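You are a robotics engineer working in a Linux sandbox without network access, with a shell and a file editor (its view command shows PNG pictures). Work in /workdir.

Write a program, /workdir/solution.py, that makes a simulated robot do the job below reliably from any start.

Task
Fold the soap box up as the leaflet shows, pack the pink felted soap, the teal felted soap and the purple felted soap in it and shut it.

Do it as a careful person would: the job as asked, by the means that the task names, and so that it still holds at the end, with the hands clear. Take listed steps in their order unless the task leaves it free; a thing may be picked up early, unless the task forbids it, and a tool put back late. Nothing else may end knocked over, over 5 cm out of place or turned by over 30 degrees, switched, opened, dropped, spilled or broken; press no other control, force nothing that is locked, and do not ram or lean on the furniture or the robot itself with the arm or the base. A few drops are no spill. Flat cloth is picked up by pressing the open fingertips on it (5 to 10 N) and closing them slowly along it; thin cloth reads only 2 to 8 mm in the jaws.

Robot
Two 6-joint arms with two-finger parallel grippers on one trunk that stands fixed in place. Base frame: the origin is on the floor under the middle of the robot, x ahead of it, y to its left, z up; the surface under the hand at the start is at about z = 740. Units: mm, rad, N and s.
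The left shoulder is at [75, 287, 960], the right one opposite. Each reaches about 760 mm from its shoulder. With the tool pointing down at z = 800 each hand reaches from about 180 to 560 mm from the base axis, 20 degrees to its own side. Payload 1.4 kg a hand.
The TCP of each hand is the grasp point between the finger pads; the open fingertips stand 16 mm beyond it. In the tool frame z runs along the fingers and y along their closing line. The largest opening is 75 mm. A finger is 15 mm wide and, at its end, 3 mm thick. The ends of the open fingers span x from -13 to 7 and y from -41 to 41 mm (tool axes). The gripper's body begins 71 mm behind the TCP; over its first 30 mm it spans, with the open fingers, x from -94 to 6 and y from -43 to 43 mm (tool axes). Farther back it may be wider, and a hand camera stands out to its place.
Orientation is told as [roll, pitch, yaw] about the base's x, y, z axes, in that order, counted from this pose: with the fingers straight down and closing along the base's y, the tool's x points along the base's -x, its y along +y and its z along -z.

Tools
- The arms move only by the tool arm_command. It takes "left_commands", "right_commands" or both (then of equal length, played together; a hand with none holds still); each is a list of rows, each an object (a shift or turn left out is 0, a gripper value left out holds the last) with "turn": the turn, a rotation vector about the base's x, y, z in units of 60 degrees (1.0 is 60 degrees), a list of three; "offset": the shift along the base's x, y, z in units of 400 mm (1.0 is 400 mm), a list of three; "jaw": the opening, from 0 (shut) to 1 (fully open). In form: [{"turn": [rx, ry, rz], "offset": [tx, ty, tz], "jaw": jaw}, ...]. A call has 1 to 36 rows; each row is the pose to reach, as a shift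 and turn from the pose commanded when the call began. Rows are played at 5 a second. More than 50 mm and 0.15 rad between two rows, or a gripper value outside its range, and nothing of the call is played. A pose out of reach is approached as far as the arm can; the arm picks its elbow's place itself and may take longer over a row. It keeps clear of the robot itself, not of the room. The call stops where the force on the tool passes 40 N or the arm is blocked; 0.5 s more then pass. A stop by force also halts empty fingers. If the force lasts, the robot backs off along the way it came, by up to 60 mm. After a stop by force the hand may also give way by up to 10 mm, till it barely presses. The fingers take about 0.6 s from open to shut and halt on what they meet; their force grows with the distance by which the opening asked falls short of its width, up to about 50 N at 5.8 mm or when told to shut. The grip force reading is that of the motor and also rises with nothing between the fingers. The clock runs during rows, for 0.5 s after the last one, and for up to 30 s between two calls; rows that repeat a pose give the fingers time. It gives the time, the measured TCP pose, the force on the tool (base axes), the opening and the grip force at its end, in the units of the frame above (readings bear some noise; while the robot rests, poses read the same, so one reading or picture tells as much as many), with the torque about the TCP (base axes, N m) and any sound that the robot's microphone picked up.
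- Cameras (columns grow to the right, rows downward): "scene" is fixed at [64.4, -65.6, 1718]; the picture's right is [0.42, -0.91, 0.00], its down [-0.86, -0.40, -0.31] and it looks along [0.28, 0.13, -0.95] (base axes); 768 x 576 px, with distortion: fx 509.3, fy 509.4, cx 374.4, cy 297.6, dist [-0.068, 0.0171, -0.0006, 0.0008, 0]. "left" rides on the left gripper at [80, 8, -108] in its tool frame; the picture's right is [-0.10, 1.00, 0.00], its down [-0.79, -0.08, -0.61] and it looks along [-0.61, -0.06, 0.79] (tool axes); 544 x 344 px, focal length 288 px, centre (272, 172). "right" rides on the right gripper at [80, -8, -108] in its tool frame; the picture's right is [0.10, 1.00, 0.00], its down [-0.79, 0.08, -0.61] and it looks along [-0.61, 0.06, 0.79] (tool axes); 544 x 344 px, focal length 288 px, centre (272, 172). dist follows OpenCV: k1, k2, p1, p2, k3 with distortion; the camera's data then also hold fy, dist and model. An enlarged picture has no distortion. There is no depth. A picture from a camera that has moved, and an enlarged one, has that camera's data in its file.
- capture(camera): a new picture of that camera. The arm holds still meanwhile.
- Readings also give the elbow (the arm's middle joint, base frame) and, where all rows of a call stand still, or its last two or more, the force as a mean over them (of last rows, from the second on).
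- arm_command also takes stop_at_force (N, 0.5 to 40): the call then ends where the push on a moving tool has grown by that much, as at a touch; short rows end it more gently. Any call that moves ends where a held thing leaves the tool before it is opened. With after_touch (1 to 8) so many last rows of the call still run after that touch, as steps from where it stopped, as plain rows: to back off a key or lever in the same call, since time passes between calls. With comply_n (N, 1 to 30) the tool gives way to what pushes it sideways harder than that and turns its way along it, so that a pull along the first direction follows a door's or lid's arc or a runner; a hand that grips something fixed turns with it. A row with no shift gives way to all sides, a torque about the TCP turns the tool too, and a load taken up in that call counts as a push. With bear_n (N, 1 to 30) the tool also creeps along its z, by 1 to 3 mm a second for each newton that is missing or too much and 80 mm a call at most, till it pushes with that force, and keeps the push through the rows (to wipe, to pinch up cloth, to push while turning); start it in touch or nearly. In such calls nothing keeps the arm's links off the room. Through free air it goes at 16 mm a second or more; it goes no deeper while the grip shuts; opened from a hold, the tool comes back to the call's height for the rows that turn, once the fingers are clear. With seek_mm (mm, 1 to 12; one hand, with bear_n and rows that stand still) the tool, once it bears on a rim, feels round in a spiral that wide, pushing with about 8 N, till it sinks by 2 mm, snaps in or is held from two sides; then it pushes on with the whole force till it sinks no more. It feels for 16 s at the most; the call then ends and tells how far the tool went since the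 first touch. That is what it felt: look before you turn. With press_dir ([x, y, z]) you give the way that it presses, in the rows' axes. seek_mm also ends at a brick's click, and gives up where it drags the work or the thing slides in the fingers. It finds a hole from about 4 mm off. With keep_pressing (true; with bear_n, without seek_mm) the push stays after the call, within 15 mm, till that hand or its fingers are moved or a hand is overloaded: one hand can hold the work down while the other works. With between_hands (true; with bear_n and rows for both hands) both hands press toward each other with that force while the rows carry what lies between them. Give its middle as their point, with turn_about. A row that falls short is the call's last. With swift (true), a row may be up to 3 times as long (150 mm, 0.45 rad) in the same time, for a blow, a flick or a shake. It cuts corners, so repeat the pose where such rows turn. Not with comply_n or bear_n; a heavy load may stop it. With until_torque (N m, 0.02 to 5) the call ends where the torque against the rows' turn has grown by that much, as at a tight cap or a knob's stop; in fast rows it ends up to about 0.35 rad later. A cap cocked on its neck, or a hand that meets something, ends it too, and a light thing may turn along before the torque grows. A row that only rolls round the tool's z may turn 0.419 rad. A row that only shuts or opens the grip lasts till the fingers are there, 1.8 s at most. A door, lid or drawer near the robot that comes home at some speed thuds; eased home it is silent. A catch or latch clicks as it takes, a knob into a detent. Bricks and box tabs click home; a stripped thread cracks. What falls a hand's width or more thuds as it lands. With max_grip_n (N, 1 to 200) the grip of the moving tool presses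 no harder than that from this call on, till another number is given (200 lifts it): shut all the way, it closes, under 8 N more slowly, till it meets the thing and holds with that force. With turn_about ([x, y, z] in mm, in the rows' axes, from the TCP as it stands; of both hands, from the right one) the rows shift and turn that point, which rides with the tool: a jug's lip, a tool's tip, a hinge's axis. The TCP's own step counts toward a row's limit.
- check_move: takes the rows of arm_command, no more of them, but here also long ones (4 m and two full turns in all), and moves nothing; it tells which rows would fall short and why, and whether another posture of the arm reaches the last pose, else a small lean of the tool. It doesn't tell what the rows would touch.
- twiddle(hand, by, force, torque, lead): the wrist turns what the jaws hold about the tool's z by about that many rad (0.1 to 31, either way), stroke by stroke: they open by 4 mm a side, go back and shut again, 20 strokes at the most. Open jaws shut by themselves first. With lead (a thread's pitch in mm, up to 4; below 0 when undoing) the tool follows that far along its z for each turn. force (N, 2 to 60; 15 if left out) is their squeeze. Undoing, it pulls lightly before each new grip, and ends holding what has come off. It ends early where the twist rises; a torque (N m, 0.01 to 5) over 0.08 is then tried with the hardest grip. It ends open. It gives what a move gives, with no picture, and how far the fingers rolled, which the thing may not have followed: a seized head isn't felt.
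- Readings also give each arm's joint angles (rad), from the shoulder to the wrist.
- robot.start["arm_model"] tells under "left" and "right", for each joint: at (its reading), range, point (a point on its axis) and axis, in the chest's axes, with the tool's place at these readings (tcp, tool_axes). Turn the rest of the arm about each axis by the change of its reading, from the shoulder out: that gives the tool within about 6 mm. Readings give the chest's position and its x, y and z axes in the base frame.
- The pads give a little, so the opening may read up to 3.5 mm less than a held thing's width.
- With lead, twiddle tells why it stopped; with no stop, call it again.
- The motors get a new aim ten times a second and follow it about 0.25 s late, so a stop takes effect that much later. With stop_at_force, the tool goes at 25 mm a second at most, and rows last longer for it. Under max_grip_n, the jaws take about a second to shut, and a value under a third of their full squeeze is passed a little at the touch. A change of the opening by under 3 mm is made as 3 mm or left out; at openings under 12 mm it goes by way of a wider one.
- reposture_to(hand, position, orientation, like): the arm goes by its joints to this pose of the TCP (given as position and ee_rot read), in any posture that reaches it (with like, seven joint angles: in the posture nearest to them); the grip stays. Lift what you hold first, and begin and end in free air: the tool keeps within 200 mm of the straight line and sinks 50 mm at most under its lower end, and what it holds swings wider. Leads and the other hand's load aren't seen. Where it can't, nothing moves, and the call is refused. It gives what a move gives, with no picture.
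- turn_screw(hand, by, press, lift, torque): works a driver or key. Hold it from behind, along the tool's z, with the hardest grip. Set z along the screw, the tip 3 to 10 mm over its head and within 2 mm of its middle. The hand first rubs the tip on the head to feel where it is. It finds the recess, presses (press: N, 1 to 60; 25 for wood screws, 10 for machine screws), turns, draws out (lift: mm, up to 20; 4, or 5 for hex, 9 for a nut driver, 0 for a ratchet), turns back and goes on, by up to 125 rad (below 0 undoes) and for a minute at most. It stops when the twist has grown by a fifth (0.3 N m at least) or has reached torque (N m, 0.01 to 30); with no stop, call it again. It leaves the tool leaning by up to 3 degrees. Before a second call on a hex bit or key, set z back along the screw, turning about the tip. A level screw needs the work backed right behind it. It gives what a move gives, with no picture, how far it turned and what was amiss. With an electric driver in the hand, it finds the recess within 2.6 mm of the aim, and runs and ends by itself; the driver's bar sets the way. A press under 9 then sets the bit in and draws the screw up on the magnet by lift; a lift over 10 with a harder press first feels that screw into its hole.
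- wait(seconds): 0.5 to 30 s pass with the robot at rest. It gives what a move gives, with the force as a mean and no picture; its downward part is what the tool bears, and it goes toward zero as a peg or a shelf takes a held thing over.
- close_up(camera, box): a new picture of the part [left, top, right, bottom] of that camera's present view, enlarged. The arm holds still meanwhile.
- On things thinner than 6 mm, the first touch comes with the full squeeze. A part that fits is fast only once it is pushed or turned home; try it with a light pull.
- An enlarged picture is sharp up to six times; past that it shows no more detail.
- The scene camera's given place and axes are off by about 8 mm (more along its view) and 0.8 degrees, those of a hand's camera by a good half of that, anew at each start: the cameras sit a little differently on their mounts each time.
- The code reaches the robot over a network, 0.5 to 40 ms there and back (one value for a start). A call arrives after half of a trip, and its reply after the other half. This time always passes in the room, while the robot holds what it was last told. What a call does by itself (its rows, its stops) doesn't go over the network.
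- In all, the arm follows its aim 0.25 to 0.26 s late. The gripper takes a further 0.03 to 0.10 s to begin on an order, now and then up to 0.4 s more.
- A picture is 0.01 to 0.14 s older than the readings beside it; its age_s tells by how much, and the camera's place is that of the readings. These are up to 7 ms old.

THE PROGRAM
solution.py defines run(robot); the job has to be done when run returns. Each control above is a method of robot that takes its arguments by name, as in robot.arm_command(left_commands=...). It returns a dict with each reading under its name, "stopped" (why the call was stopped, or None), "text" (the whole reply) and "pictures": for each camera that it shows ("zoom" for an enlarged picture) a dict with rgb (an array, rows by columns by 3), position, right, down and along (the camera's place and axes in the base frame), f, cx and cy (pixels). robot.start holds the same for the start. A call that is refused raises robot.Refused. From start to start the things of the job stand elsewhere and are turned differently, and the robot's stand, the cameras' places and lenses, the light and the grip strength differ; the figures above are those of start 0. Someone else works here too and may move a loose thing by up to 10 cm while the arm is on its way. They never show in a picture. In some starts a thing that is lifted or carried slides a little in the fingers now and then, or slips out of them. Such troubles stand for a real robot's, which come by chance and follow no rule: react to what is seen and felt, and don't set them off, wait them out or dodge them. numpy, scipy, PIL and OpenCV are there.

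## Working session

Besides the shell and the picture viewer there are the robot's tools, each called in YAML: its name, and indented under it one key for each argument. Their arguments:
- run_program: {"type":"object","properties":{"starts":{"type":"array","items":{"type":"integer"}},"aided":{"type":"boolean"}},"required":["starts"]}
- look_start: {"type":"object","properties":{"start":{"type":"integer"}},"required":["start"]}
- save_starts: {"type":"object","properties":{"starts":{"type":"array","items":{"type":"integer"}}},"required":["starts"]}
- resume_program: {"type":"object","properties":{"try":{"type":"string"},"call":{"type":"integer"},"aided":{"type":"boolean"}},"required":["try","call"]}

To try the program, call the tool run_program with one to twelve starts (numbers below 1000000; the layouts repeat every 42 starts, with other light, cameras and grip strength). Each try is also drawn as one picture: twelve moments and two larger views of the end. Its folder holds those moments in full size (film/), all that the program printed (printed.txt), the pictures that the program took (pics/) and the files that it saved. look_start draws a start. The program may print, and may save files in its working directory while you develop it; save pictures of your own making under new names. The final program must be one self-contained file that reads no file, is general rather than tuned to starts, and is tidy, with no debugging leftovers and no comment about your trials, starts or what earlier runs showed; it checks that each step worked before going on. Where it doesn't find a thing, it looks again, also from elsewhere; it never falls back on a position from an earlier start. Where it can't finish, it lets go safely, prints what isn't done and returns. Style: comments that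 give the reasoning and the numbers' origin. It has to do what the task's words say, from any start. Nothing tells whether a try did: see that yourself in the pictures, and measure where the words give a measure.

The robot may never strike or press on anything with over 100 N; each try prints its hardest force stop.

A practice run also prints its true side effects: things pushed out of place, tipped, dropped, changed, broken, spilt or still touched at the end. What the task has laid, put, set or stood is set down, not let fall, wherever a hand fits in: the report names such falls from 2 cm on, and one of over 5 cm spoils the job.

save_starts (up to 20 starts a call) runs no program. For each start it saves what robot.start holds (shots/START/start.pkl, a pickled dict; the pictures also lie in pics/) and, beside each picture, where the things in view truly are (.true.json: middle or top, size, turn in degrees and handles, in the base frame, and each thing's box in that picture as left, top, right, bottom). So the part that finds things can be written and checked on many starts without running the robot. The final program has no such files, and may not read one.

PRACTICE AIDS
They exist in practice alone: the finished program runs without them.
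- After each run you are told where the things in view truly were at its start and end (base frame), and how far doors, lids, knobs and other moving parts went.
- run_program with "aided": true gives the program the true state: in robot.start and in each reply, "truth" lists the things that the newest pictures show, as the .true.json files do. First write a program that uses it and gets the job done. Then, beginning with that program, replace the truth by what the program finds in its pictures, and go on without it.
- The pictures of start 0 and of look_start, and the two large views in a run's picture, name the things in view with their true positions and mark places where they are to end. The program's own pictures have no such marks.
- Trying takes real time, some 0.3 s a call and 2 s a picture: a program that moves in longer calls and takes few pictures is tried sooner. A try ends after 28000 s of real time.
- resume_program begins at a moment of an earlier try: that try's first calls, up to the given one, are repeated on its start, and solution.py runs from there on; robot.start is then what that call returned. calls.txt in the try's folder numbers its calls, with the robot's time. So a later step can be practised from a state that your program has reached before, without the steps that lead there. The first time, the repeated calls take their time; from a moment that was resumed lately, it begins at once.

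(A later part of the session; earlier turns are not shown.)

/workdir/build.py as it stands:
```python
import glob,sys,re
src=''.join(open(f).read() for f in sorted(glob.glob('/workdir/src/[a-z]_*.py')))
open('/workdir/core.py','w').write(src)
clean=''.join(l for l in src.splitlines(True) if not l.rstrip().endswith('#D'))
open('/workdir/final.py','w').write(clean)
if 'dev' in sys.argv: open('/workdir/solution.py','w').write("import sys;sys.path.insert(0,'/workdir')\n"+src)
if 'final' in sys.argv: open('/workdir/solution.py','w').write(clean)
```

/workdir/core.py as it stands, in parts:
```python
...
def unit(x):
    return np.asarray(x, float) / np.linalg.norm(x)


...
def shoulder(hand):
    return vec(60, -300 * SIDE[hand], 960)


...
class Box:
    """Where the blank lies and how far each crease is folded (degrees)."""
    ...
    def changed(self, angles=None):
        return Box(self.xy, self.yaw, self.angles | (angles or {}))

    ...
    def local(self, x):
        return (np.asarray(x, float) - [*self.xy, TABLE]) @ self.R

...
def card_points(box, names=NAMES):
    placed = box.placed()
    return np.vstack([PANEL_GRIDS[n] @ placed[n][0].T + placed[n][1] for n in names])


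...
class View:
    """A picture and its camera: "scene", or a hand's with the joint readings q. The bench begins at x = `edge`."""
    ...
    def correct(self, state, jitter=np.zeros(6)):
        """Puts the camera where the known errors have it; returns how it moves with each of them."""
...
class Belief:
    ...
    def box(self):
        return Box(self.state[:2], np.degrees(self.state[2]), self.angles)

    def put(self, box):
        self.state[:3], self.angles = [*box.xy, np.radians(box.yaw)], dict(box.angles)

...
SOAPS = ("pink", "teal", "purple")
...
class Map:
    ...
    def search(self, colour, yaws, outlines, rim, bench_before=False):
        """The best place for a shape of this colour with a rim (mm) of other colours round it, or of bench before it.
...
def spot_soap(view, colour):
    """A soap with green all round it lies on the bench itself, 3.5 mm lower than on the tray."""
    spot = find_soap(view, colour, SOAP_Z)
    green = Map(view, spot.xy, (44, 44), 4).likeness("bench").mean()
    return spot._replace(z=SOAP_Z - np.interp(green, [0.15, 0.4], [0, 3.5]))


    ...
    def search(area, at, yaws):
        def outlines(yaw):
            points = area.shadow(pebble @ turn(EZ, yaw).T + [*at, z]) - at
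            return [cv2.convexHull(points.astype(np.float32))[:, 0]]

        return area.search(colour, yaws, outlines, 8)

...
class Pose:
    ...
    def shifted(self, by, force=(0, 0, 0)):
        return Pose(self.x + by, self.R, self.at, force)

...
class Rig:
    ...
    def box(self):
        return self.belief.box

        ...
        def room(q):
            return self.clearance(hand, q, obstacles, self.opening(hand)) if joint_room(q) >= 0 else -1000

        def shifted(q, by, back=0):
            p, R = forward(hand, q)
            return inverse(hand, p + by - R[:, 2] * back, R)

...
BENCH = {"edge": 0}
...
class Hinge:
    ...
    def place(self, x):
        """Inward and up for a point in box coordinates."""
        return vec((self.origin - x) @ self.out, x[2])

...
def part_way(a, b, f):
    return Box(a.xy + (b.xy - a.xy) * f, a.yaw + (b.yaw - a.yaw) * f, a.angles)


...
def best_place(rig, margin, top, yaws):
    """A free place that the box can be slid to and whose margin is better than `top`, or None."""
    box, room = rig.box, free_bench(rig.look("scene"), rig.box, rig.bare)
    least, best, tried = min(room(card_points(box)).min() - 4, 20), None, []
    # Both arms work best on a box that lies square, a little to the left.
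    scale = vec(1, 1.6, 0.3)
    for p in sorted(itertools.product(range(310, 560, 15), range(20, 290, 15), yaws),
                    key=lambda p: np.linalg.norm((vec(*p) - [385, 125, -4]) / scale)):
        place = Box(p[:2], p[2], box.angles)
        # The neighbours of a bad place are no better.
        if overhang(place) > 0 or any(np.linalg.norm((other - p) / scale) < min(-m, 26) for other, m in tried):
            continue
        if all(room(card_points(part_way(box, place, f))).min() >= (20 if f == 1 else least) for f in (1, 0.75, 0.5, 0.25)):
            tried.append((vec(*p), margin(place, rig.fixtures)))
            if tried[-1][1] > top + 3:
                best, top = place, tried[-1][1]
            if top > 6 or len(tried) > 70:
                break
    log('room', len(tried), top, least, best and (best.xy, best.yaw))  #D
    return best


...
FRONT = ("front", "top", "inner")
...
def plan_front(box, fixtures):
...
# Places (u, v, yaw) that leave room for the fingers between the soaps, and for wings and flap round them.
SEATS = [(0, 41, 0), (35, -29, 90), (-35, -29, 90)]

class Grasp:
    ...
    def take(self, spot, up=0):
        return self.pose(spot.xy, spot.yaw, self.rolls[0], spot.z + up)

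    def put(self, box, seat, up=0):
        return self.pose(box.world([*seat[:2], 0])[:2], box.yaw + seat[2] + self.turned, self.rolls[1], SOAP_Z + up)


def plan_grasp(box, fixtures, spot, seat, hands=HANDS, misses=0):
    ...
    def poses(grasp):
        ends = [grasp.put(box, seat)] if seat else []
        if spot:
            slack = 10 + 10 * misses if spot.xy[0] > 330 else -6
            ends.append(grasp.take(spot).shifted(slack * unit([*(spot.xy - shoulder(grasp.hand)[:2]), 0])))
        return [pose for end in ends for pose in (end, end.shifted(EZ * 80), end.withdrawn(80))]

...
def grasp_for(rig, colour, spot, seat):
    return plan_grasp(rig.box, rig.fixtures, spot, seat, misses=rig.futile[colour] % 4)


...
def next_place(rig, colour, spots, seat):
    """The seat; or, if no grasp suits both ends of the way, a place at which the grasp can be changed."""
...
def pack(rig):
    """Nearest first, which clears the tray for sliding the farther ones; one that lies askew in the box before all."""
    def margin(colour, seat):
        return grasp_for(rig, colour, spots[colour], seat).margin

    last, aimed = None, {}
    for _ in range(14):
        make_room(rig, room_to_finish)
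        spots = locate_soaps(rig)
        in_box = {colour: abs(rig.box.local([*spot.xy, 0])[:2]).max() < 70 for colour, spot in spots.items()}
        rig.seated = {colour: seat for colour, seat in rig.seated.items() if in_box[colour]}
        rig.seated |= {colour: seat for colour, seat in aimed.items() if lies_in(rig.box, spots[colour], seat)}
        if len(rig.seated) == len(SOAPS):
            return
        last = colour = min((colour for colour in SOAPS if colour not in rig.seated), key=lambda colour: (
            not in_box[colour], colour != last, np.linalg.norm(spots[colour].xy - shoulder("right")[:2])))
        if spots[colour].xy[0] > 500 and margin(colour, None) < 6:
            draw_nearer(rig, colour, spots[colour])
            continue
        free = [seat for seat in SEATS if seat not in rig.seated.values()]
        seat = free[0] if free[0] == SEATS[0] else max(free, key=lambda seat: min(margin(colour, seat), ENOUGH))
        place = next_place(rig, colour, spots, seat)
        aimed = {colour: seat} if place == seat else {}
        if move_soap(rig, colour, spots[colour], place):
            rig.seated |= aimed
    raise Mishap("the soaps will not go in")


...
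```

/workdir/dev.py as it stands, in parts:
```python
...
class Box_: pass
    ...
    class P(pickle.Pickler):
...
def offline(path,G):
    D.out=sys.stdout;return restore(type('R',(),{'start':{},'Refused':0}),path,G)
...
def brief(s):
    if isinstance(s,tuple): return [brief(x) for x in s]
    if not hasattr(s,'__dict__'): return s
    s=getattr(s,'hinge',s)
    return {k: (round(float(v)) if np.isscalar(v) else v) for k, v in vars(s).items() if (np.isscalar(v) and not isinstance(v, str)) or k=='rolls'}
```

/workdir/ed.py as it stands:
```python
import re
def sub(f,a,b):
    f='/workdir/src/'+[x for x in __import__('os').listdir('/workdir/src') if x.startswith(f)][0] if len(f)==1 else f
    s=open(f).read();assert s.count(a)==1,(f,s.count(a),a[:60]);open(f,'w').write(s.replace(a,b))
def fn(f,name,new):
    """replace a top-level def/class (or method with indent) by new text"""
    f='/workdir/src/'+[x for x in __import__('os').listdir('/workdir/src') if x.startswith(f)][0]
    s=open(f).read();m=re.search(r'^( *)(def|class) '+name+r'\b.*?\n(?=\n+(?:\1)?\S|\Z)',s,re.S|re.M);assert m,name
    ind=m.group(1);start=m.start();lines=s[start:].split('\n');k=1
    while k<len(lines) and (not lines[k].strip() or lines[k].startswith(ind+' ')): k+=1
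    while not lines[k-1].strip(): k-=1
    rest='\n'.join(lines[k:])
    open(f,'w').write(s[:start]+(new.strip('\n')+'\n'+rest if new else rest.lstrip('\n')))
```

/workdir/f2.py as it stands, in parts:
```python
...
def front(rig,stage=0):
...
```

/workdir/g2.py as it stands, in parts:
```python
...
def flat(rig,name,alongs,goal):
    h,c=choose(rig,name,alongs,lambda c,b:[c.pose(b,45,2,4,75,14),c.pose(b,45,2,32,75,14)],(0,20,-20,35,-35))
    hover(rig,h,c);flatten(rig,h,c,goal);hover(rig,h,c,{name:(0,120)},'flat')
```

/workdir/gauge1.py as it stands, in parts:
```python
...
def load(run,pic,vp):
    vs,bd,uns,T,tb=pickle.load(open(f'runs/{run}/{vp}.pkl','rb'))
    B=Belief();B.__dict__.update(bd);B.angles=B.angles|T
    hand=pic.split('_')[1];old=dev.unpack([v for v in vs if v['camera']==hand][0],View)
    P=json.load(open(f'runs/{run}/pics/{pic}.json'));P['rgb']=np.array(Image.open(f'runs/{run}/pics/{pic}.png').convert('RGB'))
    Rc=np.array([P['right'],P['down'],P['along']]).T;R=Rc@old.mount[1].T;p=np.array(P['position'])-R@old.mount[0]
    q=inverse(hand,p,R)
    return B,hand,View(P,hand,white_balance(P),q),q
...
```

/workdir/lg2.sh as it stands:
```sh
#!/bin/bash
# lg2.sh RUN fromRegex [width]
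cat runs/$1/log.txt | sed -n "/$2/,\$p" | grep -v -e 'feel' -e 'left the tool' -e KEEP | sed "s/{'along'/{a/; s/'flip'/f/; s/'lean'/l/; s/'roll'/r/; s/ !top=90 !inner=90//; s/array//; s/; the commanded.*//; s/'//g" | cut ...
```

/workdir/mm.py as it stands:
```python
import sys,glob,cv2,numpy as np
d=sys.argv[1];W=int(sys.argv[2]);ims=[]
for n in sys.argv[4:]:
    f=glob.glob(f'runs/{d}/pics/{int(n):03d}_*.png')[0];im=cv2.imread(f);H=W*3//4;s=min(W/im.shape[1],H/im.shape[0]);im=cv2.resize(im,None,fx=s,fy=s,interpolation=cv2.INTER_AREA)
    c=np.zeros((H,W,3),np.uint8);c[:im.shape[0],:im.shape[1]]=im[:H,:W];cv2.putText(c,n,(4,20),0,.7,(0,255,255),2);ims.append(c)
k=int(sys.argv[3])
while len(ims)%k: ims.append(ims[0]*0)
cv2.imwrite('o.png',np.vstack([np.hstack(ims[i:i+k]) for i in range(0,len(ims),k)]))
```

```bash
cd /workdir && cat > e22.py <<'EOF'
from ed import *
sub('g','SEATS = [(0, 41, 0), (35, -29, 90), (-35, -29, 90)]','SEATS = [(0, 44, 0), (35, -25, 90), (-35, -25, 90)]')
sub('g','''            slack = 10 + 10 * misses if spot.xy[0] > 330 else -6
            ends.append(grasp.take(spot).shifted(slack * unit([*(spot.xy - shoulder(grasp.hand)[:2]), 0])))
''','''            out = unit([*(spot.xy - shoulder(grasp.hand)[:2]), 0])
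            ends += [grasp.take(spot).shifted(out * slack) for slack in (-6 - 2 * misses, 10 + 10 * misses)]
''')
sub('g','''        in_box = {colour: abs(rig.box.local([*spot.xy, 0])[:2]).max() < 70 for colour, spot in spots.items()}
        rig.seated = {colour: seat for colour, seat in rig.seated.items() if in_box[colour]}
''','''        places = {colour: rig.box.local([*spot.xy, 0])[:2] for colour, spot in spots.items()}
        in_box = {colour: abs(place).max() < 70 for colour, place in places.items()}
        # The flap would come down on a soap that lies more than 35 mm to the front.
        rig.seated = {colour: seat for colour, seat in rig.seated.items()
                      if in_box[colour] and places[colour][1] > -35 - 3 * rig.attempt}
''')
sub('f','''    # Both arms work best on a box that lies square, a little to the left.
''','''    # Until the front wall is locked, a hand needs the room that it took up when flat.
    spread = {} if rig.clicked else dict.fromkeys(FRONT, 0)
    # Both arms work best on a box that lies square, a little to the left.
''')
sub('f','''        if all(room(card_points(part_way(box, place, f))).min() >= (20 if f == 1 else least) for f in (1, 0.75, 0.5, 0.25)):
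''','''        if (room(card_points(place.changed(spread))).min() >= 20
                and all(room(card_points(part_way(box, place, f))).min() >= least for f in (0.75, 0.5, 0.25))):
''')
EOF
python3 e22.py && python3 build.py dev && sed -n '/^def restore/,/^$/p;/^def keep/,/^$/p' dev.py; ls runs/116_start457/pics | grep scene | tr '\n' ' '; ls runs/116_start457 | grep -E "^v06[0-9]+" | tr '\n' ' '; cat rp.py | head -30; for s in 433 454 456 459 460; do echo == $s; grep -B2 MISHAP runs/116_start$s/log.txt | grep -v -e feel -e '^--' | cut -c1-130; done
```

```text
def keep(rig,name):
    d={k:v for k,v in rig.__dict__.items() if k!='robot'};d['edge']=type(rig).view.__globals__['BENCH']['edge'];d['reading']={k:v for k,v in rig.reading.items() if k!='pictures'}
    class P(pickle.Pickler):
        def persistent_id(s,o): return o.__name__ if isinstance(o,type) and o.__module__==type(rig).__module__ else None
    P(open(name+'.pkl','wb')).dump((d,rig.robot.n));log('KEEP',name,'call',rig.robot.n,'cpu %d'%(time.process_time()-D.t0))
def restore(robot,path,G):
def restore(robot,path,G):
    class U(pickle.Unpickler):
    class U(pickle.Unpickler):
        def persistent_load(s,k): return G[k]
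        def persistent_load(s,k): return G[k]
    d,n=U(open('/workdir/runs/'+path+'.pkl','rb')).load();rig=G['Rig'].__new__(G['Rig']);rig.__dict__.update(d);rig.robot=Spy(robot,n)
    d,n=U(open('/workdir/runs/'+path+'.pkl','rb')).load();rig=G['Rig'].__new__(G['Rig']);rig.__dict__.update(d);rig.robot=Spy(robot,n)
    for h in rig.sent:
    for h in rig.sent:
        if isinstance(rig.sent[h],tuple): rig.sent[h]=rig.asked[h]+rig.lead[h]
        if isinstance(rig.sent[h],tuple): rig.sent[h]=rig.asked[h]+rig.lead[h]
    B=rig.belief
    B=rig.belief
    if len(B.state)==33:
    if len(B.state)==33:
        i=np.r_[0:9,15:27,33:45];s=np.zeros(45);s[i]=B.state;c=np.diag(np.r_[[1]*3,np.tile([1]*6+[9]*3+[1e-5]*3+[1]*6,2),[1]*6]*1.);c[np.ix_(i,i)]=B.cov;B.state,B.cov=s,c
        i=np.r_[0:9,15:27,33:45];s=np.zeros(45);s[i]=B.state;c=np.diag(np.r_[[1]*3,np.tile([1]*6+[9]*3+[1e-5]*3+[1]*6,2),[1]*6]*1.);c[np.ix_(i,i)]=B.cov;B.state,B.cov=s,c
        for h in rig.parks: rig.parks[h]=rig.parks[h]-B.arm_errors(h)[:6]
        for h in rig.parks: rig.parks[h]=rig.parks[h]-B.arm_errors(h)[:6]
    rig.believe(B);G['BENCH']['edge']=rig.edge
    rig.believe(B);G['BENCH']['edge']=rig.edge
    if not hasattr(rig,'flattened'): rig.flattened=set()
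    if not hasattr(rig,'flattened'): rig.flattened=set()
    if not hasattr(rig,'futile'): rig.futile=G['Counter']()
    if not hasattr(rig,'futile'): rig.futile=G['Counter']()
    if not hasattr(rig,'mishaps'): rig.mishaps=0
    if not hasattr(rig,'mishaps'): rig.mishaps=0
    rig.attempt=0
    rig.attempt=0
    if not hasattr(rig,'clicked'): rig.clicked='click' in rig.heard
    if not hasattr(rig,'clicked'): rig.clicked='click' in rig.heard
    if not hasattr(rig,'bare'): rig.bare=np.zeros((191,321),bool)
    if not hasattr(rig,'bare'): rig.bare=np.zeros((191,321),bool)
    return rig
    return rig
def offline(path,G):
def offline(path,G):
    D.out=sys.stdout;return restore(type('R',(),{'start':{},'Refused':0}),path,G)
    D.out=sys.stdout;return restore(type('R',(),{'start':{},'Refused':0}),path,G)
def overlay(G,box,view,name,s=2):
def overlay(G,box,view,name,s=2):
    im=cv2.resize(np.clip(view.rgb,0,255).astype(np.uint8),None,fx=s,fy=s,interpolation=cv2.INTER_CUBIC)
    im=cv2.resize(np.clip(view.rgb,0,255).astype(np.uint8),None,fx=s,fy=s,interpolation=cv2.INTER_CUBIC)
    _,_,px,_,backed=G['visible_edges'](box,view)
    _,_,px,_,backed=G['visible_edges'](box,view)
    for p,b in zip(px,backed): cv2.circle(im,tuple(int(round(x)) for x in (p+.5)*s-.5),1,(0,80,255) if b else (255,0,0),-1)
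    for p,b in zip(px,backed): cv2.circle(im,tuple(int(round(x)) for x in (p+.5)*s-.5),1,(0,80,255) if b else (255,0,0),-1)
    cv2.imwrite(name,im[...,::-1])
    cv2.imwrite(name,im[...,::-1])
def dev_run(robot,G):
def dev_run(robot,G):
    import json,os
    import json,os
    cfg=json.load(open('/workdir/cfg.json'));cfg=cfg.get(os.getcwd().split('start')[-1],cfg);first=0;G['ATTEMPTS']=cfg.get('attempts',2)
    cfg=json.load(open('/workdir/cfg.json'));cfg=cfg.get(os.getcwd().split('start')[-1],cfg);first=0;G['ATTEMPTS']=cfg.get('attempts',2)
    if 'resume' in cfg:
    if 'resume' in cfg:
        a,b=cfg['resume'].split('/');rig=restore(robot,(a if '_' in a else a+'_'+os.getcwd().split('_')[-1])+'/'+b,G);first=cfg['step']
        a,b=cfg['resume'].split('/');rig=restore(robot,(a if '_' in a else a+'_'+os.getcwd().split('_')[-1])+'/'+b,G);first=cfg['step']
        if 'code' in cfg: exec(open('/workdir/'+cfg['code']).read(),G|{'rig':rig})
        if 'code' in cfg: exec(open('/workdir/'+cfg['code']).read(),G|{'rig':rig})
    else:
    else:
        rig=G['Rig'](Spy(robot))
        rig=G['Rig'](Spy(robot))
        if 'code' in cfg: exec(open('/workdir/'+cfg['code']).read(),G|{'rig':rig})
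        if 'code' in cfg: exec(open('/workdir/'+cfg['code']).read(),G|{'rig':rig})
    for k,(name,*step) in enumerate(G['STEPS']):
    for k,(name,*step) in enumerate(G['STEPS']):
        if k<first or k>cfg.get('last',99): continue
        if k<first or k>cfg.get('last',99): continue
        log('STEP',k,name)
        log('STEP',k,name)
        try: G['persist'](rig,*step)
        try: G['persist'](rig,*step)
        except G['GiveUp'] as e: log('GIVEUP',e);return
        except G['GiveUp'] as e: log('GIVEUP',e);return
        except Exception: log('CRASH',traceback.format_exc()[-900:]);return
        except Exception: log('CRASH',traceback.format_exc()[-900:]);return
        keep(rig,'s%d'%k)
        keep(rig,'s%d'%k)
    if 'after' in cfg: exec(open('/workdir/'+cfg['after']).read(),G|{'rig':rig})
    if 'after' in cfg: exec(open('/workdir/'+cfg['after']).read(),G|{'rig':rig})
    if 'last' not in cfg: G['back_off'](rig);rig.wait(5);truth(rig,'END','scene');log('DONE t',rig.reading['t'])
    if 'last' not in cfg: G['back_off'](rig);rig.wait(5);truth(rig,'END','scene');log('DONE t',rig.reading['t'])


000_scene.json 000_scene.png 006_scene.json 006_scene.png 043_scene.json 043_scene.png 1083_scene.json 1083_scene.png 1144_scene.json 1144_scene.png 1184_scene.json 1184_scene.png 1339_scene.json 1339_scene.png 1347_scene.json 1347_scene.png 1370_scene.json 1370_scene.png 1391_scene.json 1391_scene.png 1420_scene.json 1420_scene.png 1445_scene.json 1445_scene.png 1538_scene.json 1538_scene.png 167_scene.json 167_scene.png 235_scene.json 235_scene.png 686_scene.json 686_scene.png v0629.pkl v0630.pkl v0634.pkl v0647.pkl v0650.pkl v0653.pkl v0688.pkl v0691.pkl v0694.pkl import sys,json,pickle,glob,os
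from core import *
import dev,core
from PIL import Image
class Replay:
    def __init__(s,run):
        s.run=run;st=s.st=pickle.load(open(f'shots/{run.split("start")[1]}/start.pkl','rb'));s.gains={};s.edge=0
        s.files={int(os.path.basename(f).split('_')[0]):f for f in glob.glob(f'runs/{run}/pics/*.json') if 'true' not in f}
        s.v0={h:View(st['pictures'][h],h,np.ones(3),0,np.array(st[h+'_joint angles'])[[0,1,3,4,5,6]]) for h in HANDS}
        s.B=B=Belief();v=s.view(s.of('scene')[0]);s.gains['scene']=white_balance([v]);v.balance(s.gains['scene'])
        b=find_box(v,B.box);B.put(Box(b.xy,b.yaw));s.edge=BENCH['edge']=bench_edge(v,bare_bench(v))
        s.B=B.followed([s.view(s.of('zoom')[0])],{},30,6)
        for h in HANDS:
            V=[s.view(n) for n in s.of(h)[:3]];s.gains[h]=white_balance(V);t=finger_tips(V)
            if t is not None: s.B.learn_mount(V[0],t)
            for n in s.of(h)[:3]: s.B,m=s.B.calibrated(s.view(n))
    def of(s,cam): return [n for n in sorted(s.files) if n and s.files[n].endswith(cam+'.json')]
    def view(s,n,arm=None):
        f=s.files[n];P=json.load(open(f));P['rgb']=np.array(Image.open(f[:-4]+'png').convert('RGB'));h=f.split('_')[-1][:-5]
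        if h in HANDS:
            Rc=np.array([P['right'],P['down'],P['along']]).T;R=Rc@s.v0[h].mount[1].T;p=np.array(P['position'])-R@s.v0[h].mount[0]
            KNOWN_ERRORS[h]=NO_ERRORS;v=View(P,h,s.gains.get(h,1),s.edge,inverse(h,p,R));arm=v
        else: v=View(P,'scene',s.gains.get('scene',1),s.edge)
        v.correct(s.B.state)
        if arm is not None: v.cover(arm_spheres(arm.camera,arm.q,75,s.B.arm_errors(arm.camera)))
        return v
    def pair(s,n):
        if n+1 in s.files and s.files[n+1].split('_')[-1][:-5] in HANDS:
            h=s.view(n+1);return [s.view(n,h),h]
        return [s.view(n)]
== 433
423   seen 389 239 -9  !NFE=105 !top=36 !inner=0 0.91 | (389 237 -10) 
MISHAP 439 the fingers have missed the card
535   seen 386 200 -4  !NFE=105 !top=41 !inner=1 0.95 | (387 198 -5) 
MISHAP 550 the fingers have missed the card
  TEXT 680 ['left hand out of reach, approached as far as the arm can: row 27 (row 27: the arm would meet the other arm; short by 
  TEXT 685 ['right hand out of reach, approached as far as the arm can: row 6 (row 6: the arm would meet the other arm; short by 7
MISHAP 688 a move was cut short
== 454
  TEXT 213 ['stopped in row 4 (left hand): the force on the tool passed its limit at 40 N (the readings are from after the stop)']
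MISHAP 215 a move was cut short
plan the flap 30.0 right {'along': 0, 'flip': -1, 'lean': 15, 'roll': 35}
1023   seen 381 120 8 lid=30 !back=90 !flap=73 0.61 | (380 121 8) back=2 flap=49 lid=-2
MISHAP 1023 the wings have caught on the walls
1143 lower [94.  73.9] [50.  53.3] (378 121 5) back=90 flap=88 lid=92
1146 home [71.5 56.3] [-3.1 56.1] (381 114 5) back=88 flap=85 lid=94
MISHAP 1149 the flap does not go in
== 456
  TEXT 349 ['stopped in row 4 (left hand): the force on the tool passed its limit at 40 N (the readings are from after the stop)']
MISHAP 351 a move was cut short
  TEXT 984 ['stopped in row 6 (left hand): the force on the tool passed its limit at 40 N (the readings are from after the stop)']
MISHAP 986 a move was cut short
1186   seen 377 133 2   0.91 | (379 131 3) 
  soap pink 72.7 [341.8  97.4] 90.0 expected [342.8 100.4] 92.5 [([342.0, 102.0, 831.0], -88.0)]
MISHAP 1203 a hand does not get to its place
== 459
290 swept [-7.2 -2.6 -8.1] (370 174 -5) near=88 NFE=141
  TEXT 295 ["left hand out of reach, approached as far as the arm can: row 31 (row 31: the arm can't take that pose from this post
MISHAP 297 a move was cut short
== 460
  TEXT 75 ['stopped in row 3 (left hand): the force on the tool passed its limit at 40 N (the readings are from after the stop)']
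MISHAP 77 a move was cut short
577 jaws 13 12 12.8 (395 127 -3) top=54
579 jaws 0 10 8.3 (395 127 -3 tilt 2) top=58
MISHAP 581 a pose is out of reach
```

```bash
cd /workdir && cat > t21.py <<'EOF'
import json,time
from core import *
import core,dev
from PIL import Image
G=vars(core)
def scene(rig,run,n):
    f=f'runs/{run}/pics/{n}_scene.';P=json.load(open(f+'json'));P['rgb']=np.array(Image.open(f+'png').convert('RGB'))
    v=View(P,'scene',rig.gains['scene'],BENCH['edge']);v.correct(rig.belief.state);return v
rig=dev.offline('116_start457/raised594',G)
rig.belief.put(Box((410,250),-7,rig.box.angles|dict(front=55,top=37,inner=77)))
v=scene(rig,'116_start457',686);rig.look=lambda c:v
for att in (0,1,3):
    t=time.time();best_place(rig,lambda b,f:plan_front(b,f).margin-3*att,-2.6,range(-24,25,4));print(time.time()-t)
rig=dev.offline('116_start458/s10',G)
import glob
n=sorted(int(f.split('/')[-1].split('_')[0]) for f in glob.glob('runs/116_start458/pics/*scene.png'));n=[k for k in n if k>990][0]
v=scene(rig,'116_start458',n);rig.look=lambda c:v
spots={c:spot_soap(v,c) for c in SOAPS}
for m in range(4):
    rig.futile['pink']=m;t=time.time()
    p=next_place(rig,'pink',spots,SEATS[0]);g=grasp_for(rig,'pink',spots['pink'],p);print(m,p,g.margin,g.hand,dev.brief(g.site),time.time()-t)
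EOF
python3 t21.py; python3 mm.py 116_start457 520 3 686 1083 1339; ./lg2.sh 116_start454 "STEP 12" 140 | grep -v "^R " | head -50; ./lg2.sh 116_start456 "^1186" 140 | head -14
```

```text
room 10 6.7 20 (array([370., 230.]), 0.0)
4.254694700241089
room 65 9.6 20 (array([355., 230.]), 8.0)
25.32217526435852
room 71 3.6 20 (array([355., 230.]), 8.0)
28.696778297424316
0 (0, 44, 0) 22.98993634888211 left {'flip': -1, 'lean': 10, 'rolls': (0, 0), 'turned': 180} 0.2089242935180664
1 (0, 44, 0) 27.989936348882225 left {'flip': -1, 'lean': 10, 'rolls': (0, 0), 'turned': 180} 0.20473027229309082
2 (0, 44, 0) 25.357629351597552 right {'flip': 1, 'lean': -20, 'rolls': (0, 8), 'turned': 0} 0.24734926223754883
3 (0, 44, 0) 29.007379206291496 right {'flip': 1, 'lean': -20, 'rolls': (0, 8), 'turned': 0} 0.23095440864562988
STEP 12 shutting the lid
print 14.1 [-22.8 -19.1]
plan the lid 18.3 left {a: 0, f: 1, l: 32, r: 35}
plan the flap 30.0 right {a: 0, f: -1, l: 15, r: 35}
1023   seen 381 120 8 lid=30 !back=90 !flap=73 0.61 | (380 121 8) back=2 flap=49 lid=-2
MISHAP 1023 the wings have caught on the walls
1033   seen 379 120 7 back=1 lid=-1 flap=51  0.88 | (380 121 8) 
print 14.1 [ 12.6 -18.8]
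plan the far wing 30.1 left {a: 215, f: 1, l: 0, r: 35}
1037   seen 379 121 7   0.88 | (380 121 8) 
1048 flat 160 [39.1  3.2] [19.1 10. ] (380 121 7) back=-0 lid=0 FW=157
1054   seen 379 123 7 FW=94  0.89 | (380 121 7) FW=94
plan the near wing 12.9 left {a: 215, f: 1, l: 0, r: 35}
1057   seen 379 121 7   0.88 | (380 121 7) 
1067 flat 160 [40.2  4.4] [20.5 11. ] (380 121 8) NW=164
1073   seen 380 121 7 NW=98  0.88 | (380 121 8) NW=98
plan the lid 11.2 left [{a: 0, f: 1, l: 0, r: 35}, [55, 6.875, 43.875]] {tilt: 30, away: -90, spin: 90}
1076   seen 380 121 7   0.89 | (380 121 8) 
1098 lid up (381 124 8) flap=71 lid=6
1105   seen 380 124 8 back=7 lid=1 flap=66  0.88 | (381 125 8) back=9 flap=65 lid=-1
plan the lid 21.1 left {a: 0, f: 1, l: 32, r: 35}
plan the flap 33.2 right {a: 0, f: -1, l: 15, r: 35}
1113   seen 381 123 8 lid=71  0.85 | (381 124 8) back=90 lid=72
1118 stop [53.2 93. ] [-21.7  93.1] (381 124 7) 
1121 in -6 [61.9 83.9] [12.5 79.7] (379 124 6) flap=93 lid=77
1123 down [59.8 79.2] [12.3 64.8] (378 125 6) flap=96 lid=81
1126 in -1 [66.7 87.2] [17.4 82.2] (376 126 4) back=87 FBE=98 lid=77
1128 down [63.3 65.2] [15.8 50.8] (376 126 4) NBE=90 FBE=90 lid=89
1130 lower [60.9 65.4] [13.8 51. ] (376 126 4) 
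1133 home [59.7 52.1] [-15.2  50.5] (378 121 4) flap=86 lid=94
1139 in 31 [113.6  96.5] [65.7 86.2] (378 121 4) 
1141 down [104.4  76.4] [59.1 57.8] (378 121 4) 
1143 lower [94.  73.9] [50.  53.3] (378 121 5) back=90 flap=88 lid=92
1146 home [71.5 56.3] [-3.1 56.1] (381 114 5) back=88 flap=85 lid=94
MISHAP 1149 the flap does not go in
1159   seen 382 113 5 back=88 lid=87 flap=71 !NBE=99 !FBE=100 0.78 | (381 114 5) 
print 49.2 [  4.7 -54.5]
plan the lid 53.4 left {a: 0, f: 1, l: 0, r: 35}
plan the flap 44.2 right {a: 0, f: -1, l: 15, r: 35}
1164 home [52.6 52.1] [-22.   51.6] (381 114 5) 
print 49.2 [  4.7 -54.5]
plan the lid 53.3 left {a: 0, f: 1, l: 0, r: 35}
plan the flap 44.2 right {a: 0, f: -1, l: 15, r: 35}
1172 home [52.2 51.9] [-22.4  51.8] (381 114 5) 
print 49.2 [  4.7 -54.5]
plan the lid 53.5 left {a: 0, f: 1, l: 0, r: 35}
plan the flap 44.2 right {a: 0, f: -1, l: 15, r: 35}
1180 home [53.8 51.6] [-20.8  51. ] (381 114 5) 
print 49.3 [ -3.3 -54.9]
1186 END (381 114 5) 
1186   seen 377 133 2   0.91 | (379 131 3) 
  soap pink 72.7 [341.8  97.4] 90.0 expected [342.8 100.4] 92.5 [([342.0, 102.0, 831.0], -88.0)]
MISHAP 1203 a hand does not get to its place
1209   seen 378 133 2   0.89 | (379 131 3) 
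  spots (79, ([ 419., -112.]), 755) (57, array([410., 111.]), 755) (71, array([380., 172.]), 755)
plan the pink soap 20.6 right {f: 1, l: -10, rolls: (0, 0), turned: 0}
  soap pink 79.6 [ 421. -113.] -7.5 expected [ 419. -112.] -7.5 [([421.0, -115.0, 755.0], 172.0)]
1219   seen 378 133 2   0.90 | (379 131 3) 
  soap pink 68.5 [341.8 102.8] 92.5 expected [343.8 101.8] 92.5 [([343.0, 101.0, 837.0], -88.0)]
  soap pink 77.2 [343.3 103.5] 92.5 expected [344.3 102.5] 92.5 [([342.0, 99.0, 754.0], -88.0)]
  spots (67, ([342., 100.]), 755) (57, array([410., 111.]), 755) (72, array([380., 170.]), 755)
STEP 12 shutting the lid
print 14.0 [-21.7 -16.1]
plan the lid 18.8 left {a: 0, f: 1, l: 10, r: 35}
```

View /workdir/o.png

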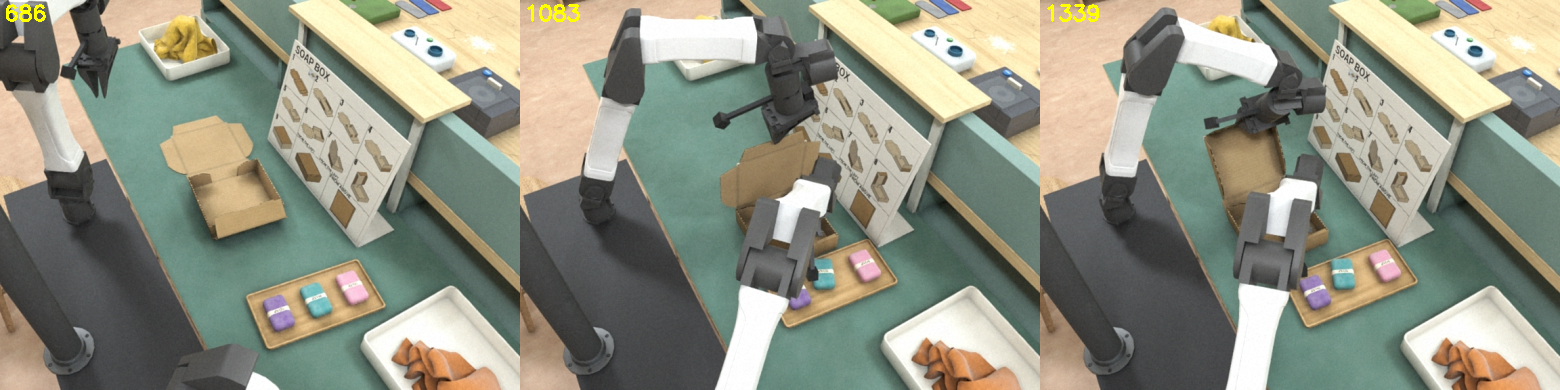

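```bash
cd /workdir && python3 - <<'EOF'
import glob,re,numpy as np
R=[]
for f in sorted(glob.glob('runs/099_*/log.txt')+glob.glob('runs/1[01]*_*/log.txt')):
    s=open(f).read()
    m=re.search(r'STEP 6.*?(STEP 7|\Z)',s,re.S)
    if not m: continue
    parts=m[0].split('plan the front wall ')[1:]
    for p in parts:
        R.append((float(p.split()[0]),bool(re.search('out of reach',p)),f.split('/')[1]))
a=np.array([(m,b) for m,b,_ in R])
for lo,hi in((-20,0),(0,3),(3,6),(6,10),(10,15),(15,99)):
    k=(a[:,0]>=lo)&(a[:,0]<hi);print(lo,hi,k.sum(),int(a[k,1].sum()))
print([r for r in R if r[1]])
EOF
./lg2.sh 116_start460 "plan the front wall" 130 | sed -n '1p;12,24p'
```

```text
-20 0 0 0
0 3 11 4
3 6 16 2
6 10 46 10
10 15 35 11
15 99 0 0
[(7.8, True, '099_start10'), (7.8, True, '099_start10'), (8.5, True, '099_start10'), (9.1, True, '099_start10'), (12.6, True, '099_start13'), (9.2, True, '099_start18'), (2.6, True, '100_start10'), (7.8, True, '100_start10'), (7.5, True, '100_start25'), (9.2, True, '100_start33'), (2.3, True, '100_start8'), (2.8, True, '100_start8'), (10.5, True, '101_start0'), (9.2, True, '101_start33'), (12.6, True, '102_start55'), (12.6, True, '102_start61'), (14.0, True, '102_start68'), (3.4, True, '114_start434'), (5.3, True, '114_start434'), (12.6, True, '116_start433'), (14.2, True, '116_start438'), (0.4, True, '116_start457'), (14.0, True, '116_start457'), (14.0, True, '116_start457'), (14.0, True, '116_start457'), (12.6, True, '116_start460'), (9.2, True, '116_start461')]
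plan the front wall 12.6 right {a: 0, f: -1, l: 32, r: 35} {tilt: 30, away: 90, spin: 60} {tilt: 25, away: 60, spin: 400, across: 
561 roll 0 13 [ 3.2 22. ] 7 0 (395 128 -3) near=88 top=51 inner=122 far=88
567   seen 396 129 -3  !top=52 !FFE=79 0.79 | (395 128 -3) top=59 inner=120
573 ridge 22 [ 68.9 -87.7  49.8] 9.0 (395 128 -3 tilt 1) 
575 jaws 0 30 8.6 (395 128 -3 tilt 1) 
577 jaws 13 12 12.8 (395 127 -3) top=54
579 jaws 0 10 8.3 (395 127 -3 tilt 2) top=58
MISHAP 581 a pose is out of reach
  TEXT 586 [right hand out of reach, approached as far as the arm can: row 6 (row 6: the arm would meet the other arm; short by 4.
  TEXT 587 [left hand out of reach, approached as far as the arm can: row 2 (row 2: the arm would meet the other arm; short by 5.0
  TEXT 588 [left hand out of reach, approached as far as the arm can: row 3 (row 3: the arm would meet the other arm; short by 4.0
592   seen 409 93 1 front=46 top=33 inner=64 !FFE=79 0.95 | (411 92 1) 
593   seen 409 93 1  !front=46 !top=33 !inner=64 !FFE=79 0.95 | (411 92 1) 
room 1 6.2 20 (([385., 125.]), -4.0)
```

```bash
cd /workdir && python3 build.py final && python3 -c "import solution; print('ok')" && grep -n -E "#D|[^.]\blog\(|truth|keep\(|dev_run|open\(|pickle|traceback" solution.py; awk 'length>125' solution.py; cp solution.py solution_117.py; diff solution_115.py solution.py | grep -c '^[<>]'
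```

```text
ok
         *((f"the {side} {end} ear", fold_ear, f"{side} {end} ear") for end in ("front", "back") for side in ("far", "near")),
18
```

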